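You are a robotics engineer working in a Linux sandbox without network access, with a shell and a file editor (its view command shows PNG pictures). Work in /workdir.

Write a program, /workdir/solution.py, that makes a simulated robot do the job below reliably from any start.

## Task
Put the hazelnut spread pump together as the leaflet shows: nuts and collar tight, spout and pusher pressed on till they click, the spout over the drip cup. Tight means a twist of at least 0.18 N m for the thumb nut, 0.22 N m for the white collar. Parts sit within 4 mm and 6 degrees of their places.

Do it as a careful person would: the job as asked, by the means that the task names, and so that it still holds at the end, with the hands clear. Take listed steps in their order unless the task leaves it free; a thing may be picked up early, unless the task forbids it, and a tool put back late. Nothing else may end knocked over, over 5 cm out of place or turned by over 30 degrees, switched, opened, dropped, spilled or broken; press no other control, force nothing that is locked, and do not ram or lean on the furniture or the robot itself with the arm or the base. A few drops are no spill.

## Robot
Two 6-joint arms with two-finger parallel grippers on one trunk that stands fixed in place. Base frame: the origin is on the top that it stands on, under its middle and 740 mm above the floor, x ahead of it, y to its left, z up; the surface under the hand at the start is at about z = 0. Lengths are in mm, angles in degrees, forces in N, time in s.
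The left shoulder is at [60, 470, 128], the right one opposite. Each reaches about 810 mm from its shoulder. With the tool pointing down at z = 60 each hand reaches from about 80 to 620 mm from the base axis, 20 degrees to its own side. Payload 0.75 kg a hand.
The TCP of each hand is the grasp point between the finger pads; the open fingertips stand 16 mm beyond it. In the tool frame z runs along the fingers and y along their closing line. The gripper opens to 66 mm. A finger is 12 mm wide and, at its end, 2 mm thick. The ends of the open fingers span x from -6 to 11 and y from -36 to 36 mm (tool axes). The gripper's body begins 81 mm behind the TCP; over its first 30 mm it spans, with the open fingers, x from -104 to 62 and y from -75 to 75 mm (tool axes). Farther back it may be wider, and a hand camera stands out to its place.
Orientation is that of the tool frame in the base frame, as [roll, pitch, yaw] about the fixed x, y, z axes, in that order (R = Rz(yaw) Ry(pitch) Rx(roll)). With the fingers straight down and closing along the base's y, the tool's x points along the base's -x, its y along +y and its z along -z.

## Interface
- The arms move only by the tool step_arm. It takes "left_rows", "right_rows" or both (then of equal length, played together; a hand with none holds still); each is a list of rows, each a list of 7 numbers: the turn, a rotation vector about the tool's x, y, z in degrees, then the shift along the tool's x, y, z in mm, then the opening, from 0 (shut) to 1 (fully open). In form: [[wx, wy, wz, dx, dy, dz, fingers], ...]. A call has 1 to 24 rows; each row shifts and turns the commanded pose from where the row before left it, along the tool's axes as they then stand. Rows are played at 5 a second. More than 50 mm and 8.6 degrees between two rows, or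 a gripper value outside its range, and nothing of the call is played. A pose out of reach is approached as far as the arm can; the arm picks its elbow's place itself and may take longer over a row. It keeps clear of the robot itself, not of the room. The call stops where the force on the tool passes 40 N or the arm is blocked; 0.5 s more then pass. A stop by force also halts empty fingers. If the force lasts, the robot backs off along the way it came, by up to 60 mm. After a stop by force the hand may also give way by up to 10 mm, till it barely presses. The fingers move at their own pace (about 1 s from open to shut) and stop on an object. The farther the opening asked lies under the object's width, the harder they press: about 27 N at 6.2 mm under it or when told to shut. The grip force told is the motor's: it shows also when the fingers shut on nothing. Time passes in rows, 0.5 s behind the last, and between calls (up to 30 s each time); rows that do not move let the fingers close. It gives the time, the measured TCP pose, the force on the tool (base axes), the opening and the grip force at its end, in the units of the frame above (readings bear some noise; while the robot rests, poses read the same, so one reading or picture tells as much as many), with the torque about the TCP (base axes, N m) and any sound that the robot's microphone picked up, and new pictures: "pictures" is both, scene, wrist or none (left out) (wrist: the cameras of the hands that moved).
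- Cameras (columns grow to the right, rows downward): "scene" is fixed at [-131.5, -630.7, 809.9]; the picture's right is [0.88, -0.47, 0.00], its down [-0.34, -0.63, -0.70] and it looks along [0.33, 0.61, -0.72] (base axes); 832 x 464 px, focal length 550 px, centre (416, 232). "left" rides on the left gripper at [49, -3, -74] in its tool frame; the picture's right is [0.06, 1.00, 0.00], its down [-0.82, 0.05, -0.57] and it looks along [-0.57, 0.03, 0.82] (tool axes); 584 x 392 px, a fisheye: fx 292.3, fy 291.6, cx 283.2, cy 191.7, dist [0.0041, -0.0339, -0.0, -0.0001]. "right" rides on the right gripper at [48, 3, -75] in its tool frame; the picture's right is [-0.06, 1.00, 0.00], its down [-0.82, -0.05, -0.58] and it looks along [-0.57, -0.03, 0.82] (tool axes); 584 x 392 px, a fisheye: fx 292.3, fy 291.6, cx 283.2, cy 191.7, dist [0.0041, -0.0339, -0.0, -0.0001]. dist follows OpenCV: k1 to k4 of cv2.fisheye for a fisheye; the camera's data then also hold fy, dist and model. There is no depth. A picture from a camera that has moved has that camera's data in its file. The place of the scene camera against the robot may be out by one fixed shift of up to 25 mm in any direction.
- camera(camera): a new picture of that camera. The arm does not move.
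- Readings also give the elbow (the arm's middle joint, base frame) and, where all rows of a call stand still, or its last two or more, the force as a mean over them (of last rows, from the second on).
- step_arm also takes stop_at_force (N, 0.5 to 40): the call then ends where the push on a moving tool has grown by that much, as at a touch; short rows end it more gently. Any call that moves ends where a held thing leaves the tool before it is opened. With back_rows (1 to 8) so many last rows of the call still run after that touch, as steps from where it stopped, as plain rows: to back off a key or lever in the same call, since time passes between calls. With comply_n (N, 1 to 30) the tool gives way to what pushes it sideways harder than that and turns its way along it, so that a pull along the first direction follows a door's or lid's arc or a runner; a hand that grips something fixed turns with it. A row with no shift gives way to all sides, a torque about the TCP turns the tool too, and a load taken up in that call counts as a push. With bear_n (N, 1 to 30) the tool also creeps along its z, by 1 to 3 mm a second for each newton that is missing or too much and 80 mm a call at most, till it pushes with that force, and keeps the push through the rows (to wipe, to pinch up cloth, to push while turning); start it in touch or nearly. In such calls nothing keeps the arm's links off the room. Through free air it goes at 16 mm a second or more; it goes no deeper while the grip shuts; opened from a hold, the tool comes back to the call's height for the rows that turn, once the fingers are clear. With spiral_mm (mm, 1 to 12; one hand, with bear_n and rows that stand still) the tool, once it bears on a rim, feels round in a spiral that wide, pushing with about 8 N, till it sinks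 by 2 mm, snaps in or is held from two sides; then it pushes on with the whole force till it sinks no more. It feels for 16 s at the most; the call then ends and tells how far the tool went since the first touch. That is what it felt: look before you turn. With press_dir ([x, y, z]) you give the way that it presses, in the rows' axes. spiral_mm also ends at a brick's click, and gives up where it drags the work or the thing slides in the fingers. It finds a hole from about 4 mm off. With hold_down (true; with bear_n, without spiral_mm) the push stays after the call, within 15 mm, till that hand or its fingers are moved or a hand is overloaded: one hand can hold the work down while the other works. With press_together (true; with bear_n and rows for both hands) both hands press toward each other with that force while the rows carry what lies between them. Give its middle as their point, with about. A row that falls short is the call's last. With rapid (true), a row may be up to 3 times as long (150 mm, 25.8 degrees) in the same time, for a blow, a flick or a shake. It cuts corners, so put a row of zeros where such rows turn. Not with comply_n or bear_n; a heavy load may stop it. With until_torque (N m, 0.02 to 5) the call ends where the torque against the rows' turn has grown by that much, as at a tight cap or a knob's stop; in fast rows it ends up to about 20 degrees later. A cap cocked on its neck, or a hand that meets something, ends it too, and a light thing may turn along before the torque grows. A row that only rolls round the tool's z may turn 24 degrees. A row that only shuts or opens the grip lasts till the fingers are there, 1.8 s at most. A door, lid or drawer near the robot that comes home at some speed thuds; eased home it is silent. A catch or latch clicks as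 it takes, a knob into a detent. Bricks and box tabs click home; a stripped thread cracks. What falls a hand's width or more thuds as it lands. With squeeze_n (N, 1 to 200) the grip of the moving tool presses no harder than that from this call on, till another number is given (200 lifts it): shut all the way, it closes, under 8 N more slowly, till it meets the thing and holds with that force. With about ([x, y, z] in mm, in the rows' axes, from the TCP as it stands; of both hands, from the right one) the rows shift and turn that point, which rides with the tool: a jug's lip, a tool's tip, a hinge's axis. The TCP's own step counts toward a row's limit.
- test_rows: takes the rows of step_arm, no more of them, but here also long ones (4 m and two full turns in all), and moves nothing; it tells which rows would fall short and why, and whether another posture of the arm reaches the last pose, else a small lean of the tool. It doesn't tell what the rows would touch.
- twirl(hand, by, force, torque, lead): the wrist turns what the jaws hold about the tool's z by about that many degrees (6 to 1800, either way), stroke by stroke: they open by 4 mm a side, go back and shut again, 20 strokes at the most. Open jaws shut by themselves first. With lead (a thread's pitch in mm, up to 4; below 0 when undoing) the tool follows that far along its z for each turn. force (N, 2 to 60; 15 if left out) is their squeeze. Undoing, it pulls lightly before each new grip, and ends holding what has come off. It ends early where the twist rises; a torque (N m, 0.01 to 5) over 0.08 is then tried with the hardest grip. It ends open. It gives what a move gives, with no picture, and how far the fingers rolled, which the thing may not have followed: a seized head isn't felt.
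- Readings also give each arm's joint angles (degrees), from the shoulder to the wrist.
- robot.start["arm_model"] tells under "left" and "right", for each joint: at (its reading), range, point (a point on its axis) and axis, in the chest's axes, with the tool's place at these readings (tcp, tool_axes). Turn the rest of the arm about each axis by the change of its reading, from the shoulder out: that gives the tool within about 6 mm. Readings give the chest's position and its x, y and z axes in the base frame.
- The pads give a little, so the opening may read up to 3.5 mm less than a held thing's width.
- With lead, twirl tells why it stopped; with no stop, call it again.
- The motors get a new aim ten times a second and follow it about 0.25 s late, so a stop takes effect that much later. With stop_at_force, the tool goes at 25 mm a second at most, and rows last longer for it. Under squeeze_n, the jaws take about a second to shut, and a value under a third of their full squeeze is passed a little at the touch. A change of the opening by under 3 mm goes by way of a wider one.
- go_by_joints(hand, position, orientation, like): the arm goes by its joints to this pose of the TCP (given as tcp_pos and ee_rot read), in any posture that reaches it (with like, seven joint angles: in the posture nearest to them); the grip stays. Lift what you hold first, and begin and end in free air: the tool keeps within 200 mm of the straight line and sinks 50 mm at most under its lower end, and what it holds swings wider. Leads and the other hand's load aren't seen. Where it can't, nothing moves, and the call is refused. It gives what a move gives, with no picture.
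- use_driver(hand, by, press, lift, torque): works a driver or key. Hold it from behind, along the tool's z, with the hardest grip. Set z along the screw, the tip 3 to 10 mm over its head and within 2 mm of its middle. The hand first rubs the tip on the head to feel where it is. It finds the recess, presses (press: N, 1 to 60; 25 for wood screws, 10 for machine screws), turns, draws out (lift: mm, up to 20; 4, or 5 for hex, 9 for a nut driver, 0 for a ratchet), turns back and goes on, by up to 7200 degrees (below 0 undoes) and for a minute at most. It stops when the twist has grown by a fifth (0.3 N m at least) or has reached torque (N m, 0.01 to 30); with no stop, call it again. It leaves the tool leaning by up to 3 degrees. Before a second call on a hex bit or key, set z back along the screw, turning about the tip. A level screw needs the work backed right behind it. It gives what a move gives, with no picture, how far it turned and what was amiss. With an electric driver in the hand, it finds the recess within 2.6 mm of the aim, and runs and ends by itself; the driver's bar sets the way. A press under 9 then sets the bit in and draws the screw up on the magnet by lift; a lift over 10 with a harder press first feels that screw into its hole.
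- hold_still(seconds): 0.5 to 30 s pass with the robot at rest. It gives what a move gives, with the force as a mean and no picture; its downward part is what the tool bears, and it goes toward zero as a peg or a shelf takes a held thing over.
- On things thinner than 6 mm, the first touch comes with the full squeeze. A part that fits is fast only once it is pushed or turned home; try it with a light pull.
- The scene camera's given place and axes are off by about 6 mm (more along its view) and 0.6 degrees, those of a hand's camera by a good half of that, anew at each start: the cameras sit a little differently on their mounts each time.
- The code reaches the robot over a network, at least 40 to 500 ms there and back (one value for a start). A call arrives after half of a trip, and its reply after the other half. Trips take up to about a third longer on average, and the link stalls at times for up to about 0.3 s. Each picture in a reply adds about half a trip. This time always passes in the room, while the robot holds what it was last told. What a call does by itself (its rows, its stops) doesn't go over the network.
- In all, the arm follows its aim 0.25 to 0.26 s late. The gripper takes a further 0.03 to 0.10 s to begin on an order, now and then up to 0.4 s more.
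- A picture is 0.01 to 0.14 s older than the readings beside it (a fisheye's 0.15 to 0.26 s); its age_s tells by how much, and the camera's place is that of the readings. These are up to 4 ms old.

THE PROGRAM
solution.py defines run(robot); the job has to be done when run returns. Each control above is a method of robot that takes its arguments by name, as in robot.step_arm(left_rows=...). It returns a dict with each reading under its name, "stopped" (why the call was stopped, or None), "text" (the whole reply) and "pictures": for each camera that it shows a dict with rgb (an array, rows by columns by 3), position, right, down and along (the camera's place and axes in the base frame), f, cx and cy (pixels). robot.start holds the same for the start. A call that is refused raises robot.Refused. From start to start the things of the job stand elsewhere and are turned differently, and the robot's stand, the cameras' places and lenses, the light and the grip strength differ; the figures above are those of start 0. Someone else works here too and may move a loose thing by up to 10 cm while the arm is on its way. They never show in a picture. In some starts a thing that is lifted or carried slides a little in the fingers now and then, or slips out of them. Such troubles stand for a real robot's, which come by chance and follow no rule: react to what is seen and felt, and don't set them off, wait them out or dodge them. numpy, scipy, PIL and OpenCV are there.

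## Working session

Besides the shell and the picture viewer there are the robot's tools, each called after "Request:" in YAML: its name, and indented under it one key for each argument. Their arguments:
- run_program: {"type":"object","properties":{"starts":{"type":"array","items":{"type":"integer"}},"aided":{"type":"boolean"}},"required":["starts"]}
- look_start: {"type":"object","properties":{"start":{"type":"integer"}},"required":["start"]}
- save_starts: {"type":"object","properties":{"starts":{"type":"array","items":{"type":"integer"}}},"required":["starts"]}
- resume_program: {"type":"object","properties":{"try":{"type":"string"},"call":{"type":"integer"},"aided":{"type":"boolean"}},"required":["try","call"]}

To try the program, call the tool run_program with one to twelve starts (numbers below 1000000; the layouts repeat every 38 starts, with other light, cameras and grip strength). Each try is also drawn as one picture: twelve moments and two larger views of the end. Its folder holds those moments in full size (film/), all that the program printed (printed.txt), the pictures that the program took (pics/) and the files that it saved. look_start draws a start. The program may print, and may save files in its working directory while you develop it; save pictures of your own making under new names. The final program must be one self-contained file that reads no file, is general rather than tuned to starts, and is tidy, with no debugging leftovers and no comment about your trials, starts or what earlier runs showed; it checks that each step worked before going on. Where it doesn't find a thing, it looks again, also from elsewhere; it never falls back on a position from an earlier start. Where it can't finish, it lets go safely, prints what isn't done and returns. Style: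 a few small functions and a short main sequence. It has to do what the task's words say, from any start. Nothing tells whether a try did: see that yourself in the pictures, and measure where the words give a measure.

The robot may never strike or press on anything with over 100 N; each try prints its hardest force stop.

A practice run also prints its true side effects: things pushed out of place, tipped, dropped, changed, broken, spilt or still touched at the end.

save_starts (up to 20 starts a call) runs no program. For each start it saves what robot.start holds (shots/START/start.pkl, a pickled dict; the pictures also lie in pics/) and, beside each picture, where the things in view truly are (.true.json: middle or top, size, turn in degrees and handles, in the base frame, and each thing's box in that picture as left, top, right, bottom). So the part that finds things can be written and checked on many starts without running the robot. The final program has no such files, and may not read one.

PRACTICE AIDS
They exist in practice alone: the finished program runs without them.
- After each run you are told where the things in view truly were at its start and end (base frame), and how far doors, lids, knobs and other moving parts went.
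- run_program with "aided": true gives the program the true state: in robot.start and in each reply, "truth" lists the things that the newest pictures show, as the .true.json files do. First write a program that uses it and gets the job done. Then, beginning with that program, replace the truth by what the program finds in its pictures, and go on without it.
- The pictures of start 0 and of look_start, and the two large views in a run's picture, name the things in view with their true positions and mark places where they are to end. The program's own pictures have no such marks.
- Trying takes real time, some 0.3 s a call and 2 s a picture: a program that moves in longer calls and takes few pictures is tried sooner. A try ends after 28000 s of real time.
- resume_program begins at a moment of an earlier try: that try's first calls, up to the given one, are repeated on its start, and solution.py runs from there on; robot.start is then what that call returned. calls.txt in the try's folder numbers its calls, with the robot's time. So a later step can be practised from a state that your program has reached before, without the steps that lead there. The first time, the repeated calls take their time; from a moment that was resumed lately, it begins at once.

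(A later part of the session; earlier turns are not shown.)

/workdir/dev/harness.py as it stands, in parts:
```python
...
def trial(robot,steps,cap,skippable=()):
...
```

```bash
cd /workdir; cat src/g_looking.py src/h_handling.py src/i_job.py
```

```text
# ---------------------------------------------------------------- keeping track of things

SURVEY = np.array([REST, (20, -5, 75, -10, 90, -90), (25, 5, 65, -20, 120, -110), (45, -10, 80, -15, 100, -110),
                   (65, 5, 70, -30, 95, -110), (72, -10, 80, -20, 110, -55), (80, -20, 90, 0, 115, 20), (50, 5, 65, 20, 115, 40),
                   (15, 10, 60, 30, 120, 60), (30, -10, 85, 25, 115, 25), (40, -20, 90, 0, 110, -45), (20, -10, 80, 5, 120, -45),
                   (15, -20, 90, -5, 115, -20)])
EASIEST_FIRST = ["housing", "leaflet", "liner", "block", "cover", "barrel", "collar", "drip cup", "pusher", "portion ring",
                 "thumb nut", "thumb nut", "piston", "spout", "spring"]
BALL_REST, NOWHERE = shift(93, 0, 27), shift(z=-1000)
IN_HAND, IN_VIEW, AS_BEFORE = (2, 4, 3, 3, 0.8, 3), (0.25, 0.25, 1, 3, 3, 1.5), (0.05, 0.05, 0.1, 0.4, 0.4, 0.3)
PLAY = collections.defaultdict(lambda: (0.5, 0.5, 0.01, 0.6, 0.6, 0.7), {
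    "drip cup": (1, 1, 2, 1.5, 1.5, 1), "cover": (0.15, 0.15, 0.4, 0.6, 0.6, 0.3), "barrel": (0.2, 0.2, 0.01, 0.6, 0.6, 0.5),
    "piston": (2.5, 2.5, 0.01, 1, 1, 1.5), "spout": (2, 2, 4, 1, 1, 1.5), "pusher": (2, 2, 0.01, 1, 1, 1.5)})
SEEN = 0.27


def look_over_table(bench):
    """Pictures of the whole table, by one empty hand after the other; each time from somewhat other places."""
    shots, aside = [], np.sin(2.2 * bench.surveys) * np.array([6, 0, 0, 0, 0, -20])
    bench.surveys += 1
    for hand in [hand for hand in bench.hands if not hand.load]:
        hand.opening = WIDEST
        for joints in SURVEY + aside:
            hand.play(hand.arc(hand.goal, joints), still=3)
            shots.append(hand.look())
        hand.play(hand.arc(hand.goal, REST), still=0)
    return shots


def find_things(bench, plan):
    """Finds all things on the table that these pictures do not show in their known places."""
    loose, missing = [thing for thing in bench.scene if thing.base is None and thing.name in EASIEST_FIRST], []
    for thing in loose:
        if thing.place is NOWHERE or refit(thing, best_views(plan.shots, thing.centre(), 7), bench.scene, 8) < 0.35:
            thing.put(NOWHERE)
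            missing.append(thing)
    for thing in missing:
        merit = find(thing, plan, bench.scene, bench.table)
        note("found", thing.name, merit, thing.pose[:3, 3], thing.pose[2, 2], things=[thing])  # dev


def survey(bench):
    """Calibrates the arms and finds all things."""
    for hand in bench.hands:
        hand.play(np.vstack([hand.arc(hand.goal, drawn_in := np.r_[hand.goal[0], REST[1:]]), hand.arc(drawn_in, REST)]))
        hand.fix_aim()
    shots = look_over_table(bench)
    for hand in bench.hands:
        sight_camera(hand, [shot for shot in shots if shot.arm is hand])
    calibrate(bench.hands, shots)
    for hand in bench.hands:
        hand.table_tint = table_tint([shot for shot in shots if shot.arm is hand])
    plan = Plan(shots)
    bench.table = plan.table()
    bench.scene += [Thing(name, NOWHERE) for name in EASIEST_FIRST]
    find_things(bench, plan)
    bench.scene.append(ball := Thing("ball", BALL_REST))
    ball.base = bench.named("block")[0]


def upright(pose):
    """That pose, standing flat on the table."""
    return shift(*pose[:2, 3]) @ turn("z", np.degrees(np.arctan2(pose[1, 0], pose[0, 0])))


def check_on_table(bench, hand, part):
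    """Finds a part anew close to where it was, and waits till it keeps still."""
    thing = part.base or part
    for _ in range(5):
        before, shot = thing.centre(), hand.look()
        merit = refit(thing, [shot], bench.scene, 8)
        note("  on table", merit, thing.centre() - before, shot=shot, things=[part])  # dev
        if merit < SEEN:
            break
        if norm(thing.centre() - before) < 3:
            return
        hand.call("hold_still", seconds=1)
    raise Trouble(f"the {part.name} is not where it was")


def check_load(bench, hand):
    """Finds how the load sits in the fingers; gives the picture."""
    part, shot, pivot = hand.load, hand.look(), hand.pose @ GRIP_POINT
    before = part.place  # dev
    steps = grid([0], np.arange(-6, 6.1, 2), [0], np.arange(-4, 4.1), [0], np.arange(-4, 8.1))
    slide(part, [shot], bench.scene, pivot @ as_pose(np.transpose(steps)) @ inv(pivot))
    fit([shot], bench.scene, [(part, pivot, IN_HAND)])
    merit = match(part, [shot], bench.scene)
    note("  load", merit, hand.gap(), as_steps(inv(GRIP_POINT) @ part.place @ inv(before) @ GRIP_POINT), shot=shot, things=[part])  # dev
    if not hand.holds() or merit < 0.15:
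        raise Trouble(f"the {part.name} does not sit in the fingers")
    return shot


def measure_pump(bench, shots):
    """Finds the pump, and each part within its play, as these shots have it: so the arm's remaining errors drop out."""
    housing, parts = bench.housing, [t for t in bench.scene if t.base is bench.housing]
    before = housing.pose  # dev
    housing.put(upright(housing.pose))
    for part in parts:
        part.place = part.seat
    slide(housing, shots, bench.scene, sideways(7))
    pivots = [(part, part.pose @ shift(z=110 * (part.name == "barrel")), PLAY[part.name]) for part in parts]
    fit(shots, bench.scene, [(housing, housing.pose @ shift(z=100), IN_VIEW)] + pivots, CAMERA_SLACK)
    merit = match(housing, shots, bench.scene)
    for shot in shots: note("  pump", merit, as_steps(inv(before) @ housing.pose), shot=shot, things=[housing] + parts, parts=True)  # dev
    if merit < SEEN:
        raise Trouble("the pump is not where it was")


def view_pump(bench, hand, tool):
    """Measures the pump with the empty hand, from either side of a tool pose over it."""
    for height in range(25, 200, 20):
        views = np.array([hand.rise(tool @ shift(y=y), height)[-1] for y in (0, 35, -35)])
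        if bench.clearance(hand, views, WIDEST).min() > 15:
            break
    hand.opening, shots = WIDEST, []
    bench.go_to(hand, hand.tool(views[0]))
    for joints in views[1:]:
        hand.play(hand.arc(hand.goal, joints), still=3)
        shots.append(hand.look())
    measure_pump(bench, shots)
# ---------------------------------------------------------------- handling parts

def take(bench, hand, part, grip):
    """Grips a part where it is and lifts it."""
    hand.opening = min(GRIPS[part.name].width + APPROACH_GAP, WIDEST)
    bench.go_to(hand, raised(part.pose @ grip, 40))
    check_on_table(bench, hand, part)
    hand.settle(part.pose @ grip, near=0.8)
    check_on_table(bench, hand, part)
    hand.grip(0)
    aside = (inv(grip) @ inv(part.pose) @ hand.pose)[1, 3]
    hand.load, hand.taken_from = part, (part.pose, part.base)
    part.put(shift(*hand.pose[:3, 1] * aside) @ part.pose, hand)
    hand.lift(55)
    check_load(bench, hand)


def bring(bench, hand, pose):
    """Takes the load to a pose in free air and looks how it sits now; gives the picture."""
    bench.go_to(hand, pose @ inv(hand.load.place))
    return check_load(bench, hand)


def tips_of(part):
    """The points of a held part that have to hit their mark, in the tool's frame."""
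    return (part.place @ np.array(STUDS if part.name == "cover" else [np.eye(4)]))[:, :3, 3]


def feel_round(hand, radius):
    """Rubs the load round in a circle, from the wrist, and turns it to and fro a little."""
    centre, tip, poses = hand.meant(), tips_of(hand.load).mean(0), []
    for angle in range(0, 391, 30):
        about = shift(*carry(centre, tip)) @ turn("z", 1.5 * np.sin(np.radians(3 * angle))) @ shift(*-carry(centre, tip))
        poses.append(swung(about @ centre, WRIST_POINT, tip, radius * turn("z", angle)[:3, 0]))
    hand.play(hand.solve(np.array([*poses, centre]))[0], still=3)


def lower(hand, target, entry, end):
    """Lowers the load, which enters at one height over the target and rests at another; it feels for the way in."""
    part, radii, heights = hand.load, [2, 3, 4, 5], []
    tool, tips = target @ inv(part.place), tips_of(part)
    if part.pose[2, 3] - target[2, 3] > entry + 3:
        hand.settle(raised(tool, entry + 5), tips)
    while (height := part.pose[2, 3] - target[2, 3]) > end - 2.5:
        note("    lower", height, "push", hand.push(), (carry(hand.pose, tips) - carry(tool, tips))[:, :2].ravel(), as_steps(inv(tool) @ hand.pose)[:3], hand.joints() - hand.goal - hand.bias, hand.reply[hand.name + "_ft_force"], things=[part])  # dev
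        if not hand.holds():
            raise Trouble(f"the {part.name} has left the fingers")
        heights.append(height)
        if hand.push() < 3 and sum(h < height + 2 for h in heights) < 8:
            drop = 2.5 if height > entry - 5 or hand.push() > 1.5 else np.clip((height - end) / 2, 2.5, 12)
            hand.nudge(tool, tips.mean(0), drop, 0.5 * (height > entry + 2))
        elif height < end + 3.5:
            return
        elif radii:
            feel_round(hand, radii.pop(0))
            heights.clear()
            if part.pose[2, 3] - target[2, 3] < height - 2:
                tool = raised(hand.pose, tool[2, 3] - hand.pose[2, 3])
        else:
            raise Trouble(f"the {part.name} does not go in")


def press_home(hand, target, entry):
    """Presses the load down, harder and harder, till it clicks."""
    part, clicks, before = hand.load, hand.clicks, np.inf
    tool, tips = target @ inv(part.place), tips_of(part)
    hand.settle(raised(tool, entry + 5), tips)
    for force, radius in ((4, 2), (12, 2), (20, 3), (28, 0)):
        while hand.push() < force and hand.clicks == clicks and (height := part.pose[2, 3] - target[2, 3]) > -28:
            note("    press", height, "push", hand.push(), (carry(hand.pose, tips) - carry(tool, tips))[:, :2].ravel(), as_steps(inv(tool) @ hand.pose)[:3], hand.joints() - hand.goal - hand.bias, hand.reply[hand.name + "_ft_force"], things=[part])  # dev
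            blocked, before = height > before - 1 and hand.push() > 2, height
            hand.nudge(tool, tips.mean(0), 0.5 if blocked else 2.5, 0.4, 2 * blocked)
        if radius and hand.clicks == clicks:
            feel_round(hand, radius)
    note("    pressed", part.pose[2, 3] - target[2, 3], hand.push(), hand.clicks - clicks, things=[part])  # dev
    while hand.push() > 1 and part.pose[2, 3] < target[2, 3] + 2:
        hand.nudge(tool, tips.mean(0), -3, 0, -hand.push() / 2)
        note("    ease", part.pose[2, 3] - target[2, 3], hand.push(), things=[part])  # dev
    if hand.clicks == clicks:
        raise Trouble(f"the {part.name} does not click")


def let_go(hand):
    hand.load = None
    hand.grip(hand.gap() + RELEASE_GAP)
    hand.lift(50)


def set_down(bench, hand, pose, base=None):
    """Puts the load down on the table, or on a thing."""
    with contextlib.suppress(Trouble):
        bring(bench, hand, raised(pose, 30))
    if norm((hand.load.pose - pose)[:2, 3]) > 20:
        raise Trouble(f"the {hand.load.name} cannot be put down")
    lower(hand, pose, 0, 0)
    hand.load.put(pose, base)
    let_go(hand)


def shut_on(hand, part, squeeze=200):
    hand.grip(0, squeeze)
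    if not hand.spans(part):
        raise Trouble(f"the fingers have missed the {part.name}")


def tighten(hand, part, idle):
    """Turns on slowly, till the twist is well over what is asked for or the fingers slip; gives the twist that held."""
    twists = [0]
    shut_on(hand, part)
    while len(twists) < 12 and max(twists) - 0.08 < twists[-1] < 1.75 * THREADS[part.name].tight:
        hand.roll(4.5, still=2)
        twists.append(hand.twist() - idle)
    note("  tighten", np.round(twists, 2).tolist(), idle, hand.gap(), things=[part])  # dev
    return np.mean(sorted(twists)[-2:]), 4.5 * (len(twists) - 1)


def screw(bench, part):
    """Turns a part down its thread, stroke by stroke, and tightens it: the twist has to show in two grips."""
    hand, middle, (first, last) = bench.choose_stroke(part)
    (pitch, tight), home, opened = THREADS[part.name], SEATS[part.name], GRIPS[part.name].width + RELEASE_GAP
    squeeze, idles, meets, tries, shown = 200 if middle[2, 2] < -0.993 else 12, [0.04], False, 0, 0
    note("strokes", hand.name, first, last, np.degrees(np.arccos(-middle[2, 2])), hand.solve(bench.housing.pose @ part.seat @ middle))  # dev

    def tool(roll):
        return shift(*(part.pose - bench.housing.pose @ part.seat)[:3, 3]) @ bench.housing.pose @ part.seat @ middle @ turn("z", roll)

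    hand.opening = min(opened, WIDEST)
    bench.go_to(hand, raised(tool(0), 25))
    for count in range(int(450 * (part.seat[2, 3] - home) / pitch / (last - first)) + 14):
        start = max(first, -25) if meets else first
        if meets or count % 3 == 0:
            hand.roll(-as_steps(inv(tool(0)) @ hand.meant())[2], still=3)
            measure_pump(bench, [hand.look()])
        hand.roll(start - as_steps(inv(tool(0)) @ hand.meant())[2], still=2)
        hand.settle(tool(start), near=0.7)
        if meets:
            twist, turned = tighten(hand, part, np.median(idles))
            meets, tries = twist > 0.6 * tight, tries + 1
            shown += twist > tight * max(1.05, 1.5 - 0.08 * tries)
            if shown == 2:
                let_go(hand)
                return hand
        else:
            shut_on(hand, part, squeeze)
            to_go = 360 * (part.seat[2, 3] - home) / pitch
            meets = not hand.roll(last - first, 24 if to_go > last - first + 150 else 9, until_torque=0.1)
            turned = (as_steps(inv(tool(0)) @ hand.pose)[2] - first)
            idles += [] if meets else [hand.twist()]
            note("  stroke", count, turned, meets, hand.twist(), (hand.pose - tool(0))[:3, 3], hand.reply[hand.name + "_ft_force"], hand.gap(), things=[part])  # dev
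        part.place = part.seat = raised(part.seat, max(-pitch * turned / 360, home - part.seat[2, 3]))
        hand.grip(opened)
    raise Trouble(f"the {part.name} does not get tight")
# ---------------------------------------------------------------- the job

Step = collections.namedtuple("Step", "name onto spot entry end")
Thread = collections.namedtuple("Thread", "pitch tight")
SEATS = {"drip cup": 7, "liner": 13.5, "cover": 107, "thumb nut": 113, "barrel": 23, "ball": 30, "spring": 32, "piston": 102,
         "collar": 121, "portion ring": 149, "spout": 178, "pusher": 203}
THREADS, CLICKING = {"thumb nut": Thread(1, 0.18), "collar": Thread(3, 0.22)}, ("spout", "pusher")
STEPS = [Step("drip cup", "housing", (0, -102), 2, 0), Step("liner", "housing", (0, 0), 69, 0), Step("cover", "housing", (0, 0), 20, 0),
         Step("thumb nut", "housing", (72, 0), 14, 6), Step("thumb nut", "housing", (-72, 0), 14, 6),
         Step("barrel", "cover", (0, 0), 108, 0), Step("ball", "barrel", (0, 0), 116, 119), Step("spring", "barrel", (0, 0), 113, 68),
         Step("piston", "barrel", (0, 0), 43, 0), Step("collar", "piston", (0, 0), 49, 10), Step("portion ring", "piston", (0, 0), 45, 0),
         Step("spout", "piston", (0, 0), 16, 0), Step("pusher", "spout", (0, 0), 12, 0)]


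def target_of(bench, step, seat):
    """The seat in the pump, shifted with the top of the part that it goes onto."""
    onto, pose = bench.named(step.onto)[0], bench.housing.pose @ seat
    if onto is bench.housing:
        return pose
    top = (0, 0, onto.hull[:, 2].max())
    return shift(*(carry(onto.pose, top) - carry(bench.housing.pose @ onto.seat, top))[:2]) @ pose


def choose_move(bench, step, part):
    end = bench.housing.pose @ shift(*step.spot, SEATS[step.name] + step.end)
    return bench.choose_grip(part, part.pose, end, max(step.entry - step.end, 0) + 20)


def fetch(bench, step, part):
    """Takes a part in a grip that also suits its seat, if need be by way of the table; gives the seat as turned for that grip."""
    move = choose_move(bench, step, part)
    if part.name in ("spring", "portion ring") and part.pose[2, 2] < 0.5:
        end_for_end = shift(*part.middle) @ turn("y", 180) @ shift(*-part.middle)
        part.put(part.pose @ end_for_end)
        if move.cost < (other := choose_move(bench, step, part)).cost:
            part.put(part.pose @ end_for_end)
        move = min(move, other, key=lambda m: m.cost)
    if move.cost > 9 and part.name != "ball":
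        end = bench.housing.pose @ shift(*step.spot, SEATS[step.name] + step.end)
        ferry = bench.choose_ferry(part, end, max(step.entry - step.end, 0) + 20)
        note("ferry?", move.cost, ferry.cost)  # dev
        if ferry.cost + 4 < move.cost:
            note("== ferry", step.name, ferry.hand.name, ferry.end[:3, 3], "lean", np.degrees(np.arcsin(-ferry.grip[2, 0])))  # dev
            take(bench, ferry.hand, part, ferry.grip)
            set_down(bench, ferry.hand, ferry.end)
            move = choose_move(bench, step, part)
    if move.hand is None:
        raise Trouble(f"no hand can take the {part.name} to its place")
    note("==", step.name, move.cost, move.hand.name, move.hand.solve(part.pose @ move.grip), move.hand.solve(move.end @ move.grip), "lean", np.degrees(np.arcsin(-move.grip[2, 0])))  # dev
    seat = raised(inv(bench.housing.pose) @ move.end, -step.end)
    view_pump(bench, move.hand, raised(move.end, step.entry - step.end) @ move.grip)
    take(bench, move.hand, part, move.grip)
    return seat


def insert(bench, step, part, seat):
    """Brings the held part into its seat and lets it go there."""
    hand, housing = part.base, bench.housing
    shot = bring(bench, hand, raised(target_of(bench, step, seat), step.entry + 18))
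    before = housing.pose  # dev
    fit([shot], bench.scene, [(housing, housing.pose @ shift(z=100), AS_BEFORE)], passes=(2.5, 1.5, 1))
    merit = match(housing, [shot], bench.scene, trust=30)
    note("  over", merit, as_steps(inv(before) @ housing.pose), shot=shot, things=[t for t in bench.scene if t.rides_on(housing)] + [part])  # dev
    if merit < SEEN:
        raise Trouble("the pump is not where it was")
    target = target_of(bench, step, seat)
    if part.name in CLICKING:
        press_home(hand, target, step.entry)
    else:
        for _ in range(3):
            lower(hand, target, step.entry, step.end)
            check_load(bench, hand)
            if part.pose[2, 3] - target[2, 3] < step.end + 5:
                break
        else:
            raise Trouble(f"the {part.name} slides in the fingers")
    part.base, part.place = housing, raised(seat, step.end * (part.name in THREADS))
    part.seat = part.place
    let_go(hand)
    measure_pump(bench, [hand.look()])


def clear_hands(bench):
    """Puts back what the hands hold, and takes them out of the way."""
    for hand in bench.hands:
        if hand.holds():
            hand.lift(40)
            set_down(bench, hand, *hand.taken_from)
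        elif hand.opening == 0:
            if hand.load:
                hand.load.put(NOWHERE)
            let_go(hand)
    for hand in bench.hands:
        bench.park(hand)


def do_step(bench, step):
    """Does a step of the leaflet; after trouble it looks over the table and tries again."""
    part = None
    for attempt in range(ATTEMPTS):
        try:
            if attempt:
                clear_hands(bench)
                find_things(bench, Plan(look_over_table(bench)))
            if part is None or part.base is not bench.housing:
                part = min((t for t in bench.named(step.name) if t.base is not bench.housing), key=lambda t: choose_move(bench, step, t).cost)
                insert(bench, step, part, fetch(bench, step, part))
            if part.name in THREADS:
                measure_pump(bench, [screw(bench, part).look()])
            return True
        except (Trouble, bench.robot.Refused) as trouble:
            print(f"{step.name}: {trouble}")
    return False


ATTEMPTS = 5


def run(robot):
    bench = Bench(robot)
    survey(bench)
    to_do = list(itertools.dropwhile(lambda step: do_step(bench, step), STEPS))
    clear_hands(bench)
    print("Not done: " + ", ".join(step.name for step in to_do) if to_do else "The pump is put together.")
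```

```bash
cd /workdir; cat dev/harness.py dev/env.py dev/t_find.py dev/ed.py dev/notes.py dev/fake.py
```

```text
"""Runs the src modules with logging (development only)."""
import sys,glob,pickle,time,os,traceback,hashlib,resource
sys.path.insert(0,'/workdir/dev')
for f in sorted(glob.glob('/workdir/src/*.py')): exec(compile(open(f).read(),f,'exec'))
from lab import Log,load
exec(open('/workdir/dev/common.py').read())
cv2.setNumThreads(1)
np.set_printoptions(precision=1,suppress=True,linewidth=250,legacy='1.25')
LOG=[];DEV=dict(n=0,bench=None,calls=0,truth=[],t=0,cap=1e9,out=None,states=None,fresh=0)
class TimeUp(BaseException): pass
def say(*a):
    if DEV['out'] is None: DEV['out']=open('log.txt','w')
    print(*a,file=DEV['out'],flush=True)
class Rec(Log):
    def __getattr__(s,n):
        g=Log.__getattr__(s,n)
        def f(**kw):
            if DEV['t']>DEV['cap']: raise TimeUp
            try: r=g(**kw)
            except s.Refused as e: say('   REFUSED',n,e);raise
            DEV['calls']+=1;DEV['t']=r.get('time',DEV['t'])
            if r.get('truth'): DEV['truth']=r['truth']
            ex=[l for l in r['text'].split('\n') if l and not l.startswith(('left_','right_','chest','time','truth','stopped')) and 'allow a turn' not in l]
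            if ex and n!='camera' or 'click' in r['text']: say('   TEXT',DEV['calls'],n,ex)
            if r.get('stopped'): say('   STOP',DEV['calls'],r['stopped'][:150])
            return r
        return f
def state(b):
    idx={id(o):i for i,o in enumerate(b.hands+b.scene)}
    return dict(calls=DEV['calls'],table=b.table and (b.table.size,b.table.place),surveys=b.surveys,
      hands=[{k:(idx.get(id(v)) if k=='load' else (v[0],idx.get(id(v[1]))) if k=='taken_from' else {a:c for a,c in v.items() if a not in('pictures','truth')} if k=='reply' else v) for k,v in h.__dict__.items() if k not in('robot','other')} for h in b.hands],
      scene=[(t.name,idx.get(id(t.base)),t.place,t.seat) for t in b.scene])
def note(*a,shot=None,things=(),parts=False,quiet=False):
    a=[round(float(x),2) if isinstance(x,(float,np.floating)) else x for x in a];b=DEV['bench']
    if shot is not None:
        DEV['n']+=1;a=[f"<{DEV['n']}>"]+a;im=draw(shot,list(things),b.scene);cv2.imwrite(f"n{DEV['n']:03d}.jpg",im,[1,90])
        if DEV['states'] is None: DEV['states']=open('states.pkl','wb')
        pickle.dump(dict(state(b),n=DEV['n'],call=shot.call,hand=shot.arm.name,joints=shot.joints,gap=shot.gap,error=shot.error,truth=DEV['truth'],tag=a[1]),DEV['states']);DEV['states'].flush()
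        if parts: a.append(' '.join(f"{t.name[:4]}:{match(t,[shot],b.scene):.2f}" for t in things[1:]))
    for t in things[-1:]: a.append(true_note(t))
    say(f"[{DEV['calls']} {DEV['t']:.0f}]",*a)
_look=Hand.look
def look(s): x=_look(s);x.call=DEV['calls'];return x
Hand.look=look
def true_note(t):
    T=[x for x in DEV['truth'] if NAMES.get(x['name'])==t.name]
    if not T: return ''
    x=min(T,key=lambda x:norm(x['centre']-t.centre()));H=[h for h in DEV['truth'] if 'housing' in h['name']];B=DEV['bench'].named('housing')[0]
    if H and norm((t.centre()-B.pose[:3,3])[:2])<150 and (t.base is not None):
        Hp=true_pose(H[0]);return f"| mine {carry(inv(B.pose),t.centre())} t{np.degrees(np.arccos(min(1,t.pose[2,2]))):.1f} true {carry(inv(Hp),x['centre'])} t{x['tilt']} y{(x['yaw']-H[0]['yaw']+180)%360-180:.0f} {x['foot_top_z']}"
    return f"| mine-true {t.centre()-x['centre']} t{np.degrees(np.arccos(min(1,t.pose[2,2]))):.1f}/{x['tilt']}"
def save(bench,name): pickle.dump(state(bench),open(name,'wb'));say('saved',name,'at call',DEV['calls'])
def revive(st,robot=None):
    b=Bench.__new__(Bench);b.robot=robot;b.hands=[Hand.__new__(Hand) for _ in SIDES];b.scene=[Thing(n,p) for n,_,p,_ in st['scene']];O=b.hands+b.scene;b.surveys=st['surveys']
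    for t,(_,i,_,seat) in zip(b.scene,st['scene']): t.base=None if i is None else O[i];t.seat=seat
    for h,d in zip(b.hands,st['hands']):
        h.__dict__.update(d);h.robot=robot;h.load=None if d['load'] is None else O[d['load']]
        if 'taken_from' in d: h.taken_from=(d['taken_from'][0],None if d['taken_from'][1] is None else O[d['taken_from'][1]])
    b.hands[0].other,b.hands[1].other=b.hands[::-1]
    b.table=Solid('table',st['table'][0],-5000,5000,0,st['table'][1]);DEV['bench']=b;DEV['calls']=st['calls'];return b
def restore(robot,name): return revive(pickle.load(open(name,'rb')),robot)
def trial(robot,steps,cap,skippable=()):
    robot=Rec(robot);DEV['cap']=cap;DEV['bench']=b=Bench(robot);out=[];t0=time.time()
    try:
        survey(b);save(b,'survey.pkl')
        for i in steps:
            t=DEV['t'];ok=do_step(b,STEPS[i]);out.append(f"{STEPS[i].name[:4]}{'' if ok else ' FAIL'} {DEV['t']-t:.0f}");save(b,f'step{i}.pkl')
            if not ok:
                clear_hands(b)
                if i not in skippable: break
        clear_hands(b)
    except TimeUp: out.append('TIME UP')
    except Exception: say(traceback.format_exc());out.append('CRASH '+traceback.format_exc()[-300:])
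    print(' | '.join(out),f"| sim {DEV['t']:.0f} real {time.time()-t0:.0f} cpu {time.process_time():.0f} rss {resource.getrusage(0).ru_maxrss//1024}")
import sys,glob,pickle,time,os
sys.path.insert(0,'/workdir/dev')
for f in sorted(glob.glob('/workdir/src/*.py')): exec(compile(open(f).read(),f,'exec'))
from lab import load
from mont import mont
from truth import things as truths
np.set_printoptions(precision=2,suppress=True,linewidth=200)
SURVEYS={s:f'/workdir/runs/014_start{s}' for s in (0,1,6,8,19,27,36)}|{s:f'/workdir/runs/015_start{s}' for s in (2,3,10,29,37)}
def shots_of(run,arms=None):
    L=load(run);arms=arms or [Arm(h,L[0][2]) for h in SIDES];S=[]
    for n,kw,r in L[1:]:
        for a in arms:
            if 'time' in r: a.reply=r
            if a.name in r.get('pictures',{}): S.append(Shot(a,r['pictures'][a.name]));S[-1].truth=r.get('truth')
    return arms,S
exec(open('/workdir/dev/common.py').read())
def note(*a,**k): pass
LOG=[]
def true_scene(s):
    return [Thing(NAMES[t['name']],true_pose(t)) for t in truths(s) if t['name'] in NAMES and NAMES[t['name']] in SHAPES and t['tilt']<5]
def surveyed(s):
    arms,S=shots_of(SURVEYS[s])
    for a,(e,m) in zip(arms,pickle.load(open(SURVEYS[s]+'/cal.pkl','rb'))): a.errors,a.sighted=e,m
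    for x in S: x.mask_fingers()
    for a in arms: a.table_tint=table_tint([x for x in S if x.arm is a])
    return arms,S
_t0=truths
def truths(s):
    if s not in SURVEYS: return _t0(s)
    f=SURVEYS[s]+'/truth.pkl'
    if not os.path.exists(f):
        T={(t['name'],tuple(t['centre'])):t for t in _t0(s)}
        for n,kw,r in load(SURVEYS[s]):
            for t in r.get('truth',[]):
                if not any(k[0]==t['name'] and norm(np.array(k[1])-t['centre'])<5 for k in T): T[(t['name'],tuple(t['centre']))]=t
        pickle.dump(list(T.values()),open(f,'wb'))
    return pickle.load(open(f,'rb'))
from env import *
import env
ORDER=['housing','leaflet','liner','block','cover','barrel','collar','drip cup','pusher','portion ring','thumb nut','thumb nut','piston','spout','spring']
for s in map(int,sys.argv[1:]) if sys.argv[1:] else SURVEYS:
    arms,S=surveyed(s);t0=time.time();plan=Plan(S);t1=time.time();table=plan.table();scene=[Thing('stand',np.eye(4))]+[Thing(n,NOWHERE) for n in ORDER];out=[]
    for t in scene[1:]:
        env.LOG=L=[];n=t.name;t2=time.time();m=find(t,plan,scene,table)
        if t.pose[2,3]<-500: out.append(f'{n[:4]} NONE');continue
        T=[x for x in truths(s) if NAMES[x['name']]==n]
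        def err(p): return min(norm((carry(p,t.middle)-x['centre'])[:2]) for x in T)
        bad=[(l*1,e) for _,tl,l,e,p in L if err(p)>15];good=[(l,e) for _,tl,l,e,p in L if np.allclose(p,t.pose)][0];b=max(bad+[(0,0)],key=lambda b:b[0]**.5*b[1])
        yaw=(np.degrees(np.arctan2(t.pose[1,0],t.pose[0,0]))-T[0]['yaw']+180)%360-180
        out.append(f"{n[:4]} {err(t.pose):.0f}{'' if t.round else f'/{yaw:.0f}'} {good[0]:.2f},{good[1]:.2f}"+(f" ({b[0]:.2f},{b[1]:.2f})" if b[0]**.5*b[1]>.5*m else '')+(' WRONG' if err(t.pose)>15 else '')+(f' {time.time()-t2:.0f}s' if len(sys.argv)==2 else ''))
    print(s,carry(table.place,[(*table.size,0),(*-np.array(table.size),0)])[:,:2].round().tolist(),round(t1-t0),round(time.time()-t1),' | '.join(out),flush=True)
def sub(f,a,b,n=1):
    f='/workdir/'+f;s=open(f).read();assert s.count(a)>=1,(f,a);open(f,'w').write(s.replace(a,b) if n==0 else s.replace(a,b,n))
def between(f,a,b,new):
    f='/workdir/'+f;s=open(f).read();i=s.index(a);j=s.index(b,i) if b else len(s);open(f,'w').write(s[:i]+new+s[j:])
import sys,cv2,numpy as np,glob
from mont import mont
ks=eval('list(np.r_['+sys.argv[2]+'])');ims=[];z=float(sys.argv[3]) if len(sys.argv)>3 else .75
for k in ks:
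    im=cv2.imread(f'/workdir/runs/{sys.argv[1]}/n{k:03d}.jpg')
    if im is None: continue
    im=cv2.resize(im[120:,284:884],None,fx=z,fy=z,interpolation=cv2.INTER_AREA);cv2.putText(im,str(k),(5,22),0,.7,(0,255,255),2);ims.append(im)
cv2.imwrite('/tmp/a.png',mont(ims,min(len(ims),int(1850/(600*z)))))
"""A stand-in robot with sticking joints and simple contacts, and perfect sight: for the logic alone."""
import sys,glob,pickle,time,os,traceback
sys.path.insert(0,'/workdir/dev')
for f in sorted(glob.glob('/workdir/src/*.py')): exec(compile(open(f).read(),f,'exec'))
exec(open('/workdir/dev/common.py').read())
from truth import things as truths0
np.set_printoptions(precision=1,suppress=True,linewidth=200)
FR=float(os.environ.get('FR',1));ROOM=os.environ.get('ROOM','');VERB=os.environ.get('V','');NOTES=[];LOG=[]
def note(*a,**k):
    a=[round(float(x),2) if isinstance(x,(float,np.floating)) else x for x in a];NOTES.append(a)
    if VERB=='2' or VERB and not k.get('quiet'): print(f'[{R.calls} {R.t:.0f}]',*a)
def truths(s):
    f=f'/workdir/dev/cache/layout{s}.pkl'
    return pickle.load(open(f,'rb')) if os.path.exists(f) else truths0(s)
class Fake:
    class Refused(Exception): pass
    def __init__(s,n):
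        s.start=pickle.load(open(f'/workdir/shots/{n}/start.pkl','rb'));s.rng=np.random.default_rng(n);s.t=0;s.calls=0;s.pics=0;s.bench=None;s.turned={};s.room=[]
        s.q={};s.aim={};s.gap={h:66. for h in SIDES};s.F={h:0 for h in SIDES};s.tw={h:0 for h in SIDES};s.clicked=set();s.held={h:None for h in SIDES}
        for h in SIDES: s.q[h]=np.delete(s.start[h+'_joint angles'],2).astype(float);s.aim[h]=links(SIDES[h],s.q[h])[2]
    def follow(s,h):
        qa,reach=joints_for(SIDES[h],s.aim[h]);assert reach<605.5,reach
        assert (qa>JOINT_RANGE[:,0]-4).all() and (qa<JOINT_RANGE[:,1]+1).all(),qa
        r=np.hypot(*(s.aim[h][:2,3]-(60,470*SIDES[h])));w=(.4+.0019*r)*FR;lo=np.array([-.2,0.2,-.3,-.25,-.3,-.4]);hi=np.array([.2,2*w,.9*FR,.25,.3,.4]);q0=s.q[h]
        n=abs(s.rng.normal(0,1,6))*[.04,.15,.15,.1,.12,.12];s.text=''
        def move(a): return np.where(q0<a+lo,a+lo+n,np.where(q0>a+hi,a+hi-n,q0))
        q=move(qa);s.F[h]=0
        hand=[x for x in s.bench.hands if x.name==h][0] if s.bench else None
        if hand and hand.load:
            part=hand.load;P=links(SIDES[h],q)[2]@part.place;H=s.bench.housing.pose;loc=carry(inv(H),P[:3,3]);floor=P[2,3]-carry(P,part.hull)[:,2].min()+(27 if part.name=='ball' else 0);soft=0
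            for st in STEPS:
                if st.name==part.name and norm(loc[:2]-st.spot)<10: floor=SEATS[st.name]+(st.end if st.name in THREADS else 3 if st.name in CLICKING and part not in s.clicked else 0);soft=st.name in CLICKING
            def z(q): return (links(SIDES[h],q)[2]@part.place)[...,2,3]
            if P[2,3]<floor:
                lev=(z(q)-z(q+np.eye(6)))/np.radians(1000);a,b=0,60
                for _ in range(14):
                    F=(a+b)/2;q=move(qa-F*lev/STIFFNESS);a,b=(F,b) if z(q)<floor-soft*np.clip(2*(F-3),0,13) else (a,F)
                s.F[h]=F
                if soft and F>14 and part not in s.clicked: s.clicked.add(part);s.text='sound: a click'
        s.q[h]=q;s.down=3.3 if (q-qa)[2]<.1 or (q-qa)[1]<.5 else -3
        if hand and s.bench.table and 'ball' in [t.name for t in s.bench.scene] and s.calls%1==0 and not hand.load and ROOM:
            s.room.append((s.bench.clearance(hand,q[None],s.gap[h],s.apart)[0],s.calls,s.apart and s.apart.name,False))
    apart=None
    def reply(s,stopped=None):
        r=dict(stopped=stopped,text=getattr(s,'text',''),time=s.t);s.calls+=1;s.t+=.25
        for h in SIDES:
            P=links(SIDES[h],s.q[h])[2];r[h+'_tcp_pos']=np.round(P[:3,3],1);r[h+'_ee_rot']=np.round(Rotation.from_matrix(P[:3,:3]).as_euler('xyz',degrees=True),1)
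            r[h+'_ft_force']=[0,0,getattr(s,'down',0)+s.F[h]];r[h+'_ft_torque']=-P[:3,2]*(s.tw[h]+s.rng.normal(0,.02));r[h+'_finger_gap']=s.gap[h];r[h+'_joint angles']=np.insert(s.q[h],2,0)
        return r
    def step_arm(s,until_torque=None,squeeze_n=None,**kw):
        (k,rows),=kw.items();h=k[:-5];assert 1<=len(rows)<=24;said=''
        for row in rows:
            pure=row[0]==row[1]==0 and not any(row[3:6]);assert norm(row[:3])<=(24 if pure else 8.6) and norm(row[3:6])<=50 and 0<=row[6]<=1,row
            s.t+=.2;s.aim[h]=s.aim[h]@as_pose(row[:6]);s.follow(h);said+=s.text;g=row[6]*66
            if g==0 and s.held[h] is None:
                p=carry(links(SIDES[h],s.q[h])[2],GRIP_POINT[:3,3]);c=[t for t in s.bench.scene if t.name in GRIPS]
                s.held[h]=min(c,key=lambda t:abs(norm(carry(t.pose,(0,0,GRIPS[t.name].height))-p)-np.mean(GRIPS[t.name].wall)*(t is s.apart))+20*(t is not s.apart))
            if g>0: s.held[h]=None;s.tw[h]=0
            g=GRIPS[s.held[h].name].width if s.held[h] else g
            if not any(row[:6]): s.t+=abs(g-s.gap[h])/66
            s.gap[h]=g;p=s.held[h]
            if p and pure and p.name in THREADS and p.base is s.bench.housing:
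                full=2210 if p.name!='collar' else 1200;s.turned[p]=min(s.turned.get(p,0)+row[2],full+35);s.tw[h]=.04+max(s.turned[p]-full,0)*.011
                if until_torque and s.tw[h]>.04+until_torque:
                    for x in SIDES: s.aim[x]=links(SIDES[x],s.q[x])[2]
                    s.t+=.75;return s.reply('torque')
        s.t+=.5;s.text=said;return s.reply()
    def go_by_joints(s,hand,position,orientation,like):
        s.aim[hand]=shift(*position);s.aim[hand][:3,:3]=Rotation.from_euler('xyz',orientation,degrees=True).as_matrix();s.follow(hand);s.t+=.5;return s.reply()
    def hold_still(s,seconds): s.t+=seconds;return s.reply()
def look(self): R.pics+=1;R.t+=.7;return None
Hand.look=look
def slide(*a,**k): pass
def fit(*a,**k): pass
def match(*a,**k): return .6
def true_thing(t):
    th=Thing(NAMES[t['name']],true_pose(t))
    if t['tilt']>20: th.put(shift(*t['centre'][:2])@turn('z',t['yaw'])@th.resting(TILTS[th.name][1]))
    return th
def survey(bench):
    R.bench=bench
    for hand in bench.hands:
        hand.play(np.vstack([hand.arc(hand.goal, drawn_in := np.r_[hand.goal[0], REST[1:]]), hand.arc(drawn_in, REST)]));hand.fix_aim()
    bench.table=Solid('table',(410,590),-5000,5000,0,shift(300,0));T=[true_thing(t) for t in truths(R.n) if t['name'] in NAMES]
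    bench.scene+=T
    for b in bench.named('ball'): b.put(b.pose,bench.named('block')[0]) if bench.named('block') else None
    R.apart=None;look_over_table(bench)
def find_things(*a): pass
def Plan(*a): pass
_choose=choose_move;_take=take;_screw=screw
def take(bench,hand,part,grip): R.apart=part;return _take(bench,hand,part,grip)
def screw(bench,part): R.apart=part;return _screw(bench,part)
ATTEMPTS=1
if __name__=='__main__':
  for n in eval('np.r_['+sys.argv[1]+']'):
    R=Fake(n);R.n=n;NOTES.clear();t0=time.process_time();b=Bench(R);survey(b);out=[]
    have=[t.name for t in b.scene];miss=[x for x in set(EASIEST_FIRST+['ball']) if have.count(x)<(EASIEST_FIRST+['ball']).count(x)]
    if 'housing' in miss: print(n,'no housing');continue
    for st in STEPS:
        t=R.t;k=len(NOTES)
        if not [x for x in b.named(st.name) if x.base is not b.housing] or (st.name=='ball' and 'block' in miss): ok=None
        else:
            try: ok=do_step(b,st)
            except Exception: traceback.print_exc();ok=False
        if not ok:
            for h in b.hands: h.load=None;h.opening=66
            x=([x for x in b.named(st.name) if x.base is not b.housing] or [Thing(st.name)])[0]
            if x not in b.scene: b.scene.append(x)
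            x.base=b.housing;x.place=x.seat=shift(*st.spot,SEATS[st.name])
        N=NOTES[k:];e=[a for a in N if a[0]=='==']
        out.append(f"{st.name[:4]} "+('-' if ok is None else ('' if ok else 'FAIL ')+(f"{e[0][2]:.1f}{e[0][3][0]}{e[0][-1]:.0f}" if e else '')+''.join(' FERRY' for a in N if a[0]=='== ferry')+''.join(f" s{a[1][0]}{a[2]}:{a[3]}/{a[4]:.0f}" for a in N if a[0]=='strokes')+f" {R.t-t:.0f}s"))
    clear_hands(b);S=[a[1] for a in NOTES if a[0]=='settled' and a[1]]
    print(n,f"T {R.t:.0f} calls {R.calls} pics {R.pics} cpu {time.process_time()-t0:.0f} settle {np.mean(S):.1f}/{max(S)} room",[(round(r[0],1),)+r[1:3] for r in sorted([r for r in R.room if not r[3]],key=lambda r:r[0])[:1]],'|',' | '.join(out),flush=True)
```

```bash
cd /workdir; cat > solution.py <<'E'
exec(open('/workdir/dev/harness.py').read())
ATTEMPTS=2
def run(robot):
    s=int(os.getcwd().split('start')[-1])
    if s in (10,29,8,25): trial(robot,[0,1,2,3,4,5,6,7],950,(0,1,3,4,6))
    else: trial(robot,[2,5,6,7,8,9,10,11,12],1050,(6,7,9,10))
E
free -m; ps aux --sort=-rss | head -4 | cut -c1-150; cat dev/lab.py | head -40; cat dev/common.py
```

```text
               total        used        free      shared  buff/cache   available
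Mem:            3987         348        3385          13         473        3638
Swap:              0           0           0
USER       PID %CPU %MEM    VSZ   RSS TTY      STAT START   TIME COMMAND
root         1  0.3  0.3  68028 13512 ?        S<Ll 17:34   1:23 /process_api --firecracker-init --addr 0.0.0.0:2024 --max-ws-buffer-size 32768 --bloc
agent      445  0.0  0.1   6268  5340 ?        Ss   17:35   0:00 bash /dev/fd/3
"""Scratch helpers for probes (not part of the final program)."""
import numpy as np, pickle, cv2, time
from scipy.spatial.transform import Rotation as Rot
SIDE={'left':1,'right':-1}
def rv(v): return cv2.Rodrigues(np.radians(np.asarray(v,float)))[0]
def rx(a): return rv([a,0,0])
def ry(a): return rv([0,a,0])
def rz(a): return rv([0,0,a])
def rotvec(R): return np.degrees(Rot.from_matrix(R).as_rotvec())
def T(R=np.eye(3),p=(0,0,0)):
    M=np.eye(4);M[:3,:3]=R;M[:3,3]=p;return M
inv=np.linalg.inv
L1,L2,L3,BEND=305.94,300.,199.7,11.31
LIM=np.array([[-175,175],[-104,70],[2,178],[-175,175],[-105,126],[-175,175]],float)
def chain(h,q):
    s=SIDE[h];out=[]
    M=T(rz(-s*q[0]),(60,470*s,128));out.append(M)
    M=M@T(ry(q[1]));out.append(M)
    M=M@T(ry(q[2]),(60,0,300));out.append(M)
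    M=M@T(rz(-s*q[3]));out.append(M)
    M=M@T(ry(q[4]),(0,0,L2));out.append(M)
    M=M@T(rz(-s*q[5]));out.append(M)
    out.append(M@T(p=(0,0,L3)))
    return out
def fk(h,q): return chain(h,q)[-1]
def ik(h,M):
    s=SIDE[h];w=M[:3,3]-L3*M[:3,2]-(60,470*s,128)
    r=np.hypot(w[0],w[1]);d=np.linalg.norm(w)
    if d>L1+L2-.01 or d<20: return None
    az=np.degrees(np.arctan2(w[1],w[0]))
    a=np.degrees(np.arctan2(r,w[2])-np.arccos((L1**2+d*d-L2**2)/(2*L1*d)))
    e=180-np.degrees(np.arccos((L1**2+L2**2-d*d)/(2*L1*L2)))
    q1,q2=a-BEND,e+BEND
    W=(rz(az)@ry(q1+q2)).T@M[:3,:3]
    return np.array([-s*az,q1,q2,-s*np.degrees(np.arctan2(W[1,2],W[0,2])),np.degrees(np.arccos(W[2,2])),-s*np.degrees(np.arctan2(W[2,1],-W[2,0]))])
def ok(q): return q is not None and np.all(q>LIM[:,0]+1) and np.all(q<LIM[:,1]-1)
def tool(p,az,tilt,roll=0):
    """fingers lean by tilt toward azimuth az; camera behind."""
    return T(rz(az)@ry(180-tilt)@rz(roll),p)
def pose(r,h): return T(Rot.from_euler('xyz',r[h+'_ee_rot'],degrees=True).as_matrix(),r[h+'_tcp_pos'])
NAMES={'pump housing':'housing','yellow liner':'liner','pump cover':'cover','white barrel':'barrel','valve ball':'ball','return spring':'spring','blue piston':'piston','red portion ring':'portion ring','drip cup':'drip cup','thumb nut':'thumb nut','white collar':'collar','steel spout':'spout','brown pusher':'pusher','draining block':'block','pump leaflet':'leaflet'}
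def true_pose(t):
    n=NAMES[t['name']];M=shift(*t['centre'][:2],t['foot_top_z'][0])@turn('z',t['yaw'])
    if n=='housing': M=M@shift(y=37)
    if n=='spout': M=M@shift(y=48)
    return M
def draw(shot,things,scene,z=2,crop=None):
    im=cv2.resize(shot.rgb[...,::-1],None,fx=z,fy=z,interpolation=cv2.INTER_CUBIC)
    if things:
        o,p,u,n,w=shot.outline(things,scene)
        for a in np.round((u+.5)*z-.5).astype(int): cv2.circle(im,tuple(map(int,a)),1 if z>1 else 0,(0,255,0),-1)
    if crop is not None:
        c=(shot.pixels(carry(inv(shot.camera()),crop[0]))*z).astype(int);h=crop[1]//2
        im=np.pad(im,((h,h),(h,h),(0,0)));c=np.clip(c,0,np.array(im.shape[1::-1])-2*h);im=im[c[1]:c[1]+2*h,c[0]:c[0]+2*h]
    return im[::-1,::-1].copy()
```

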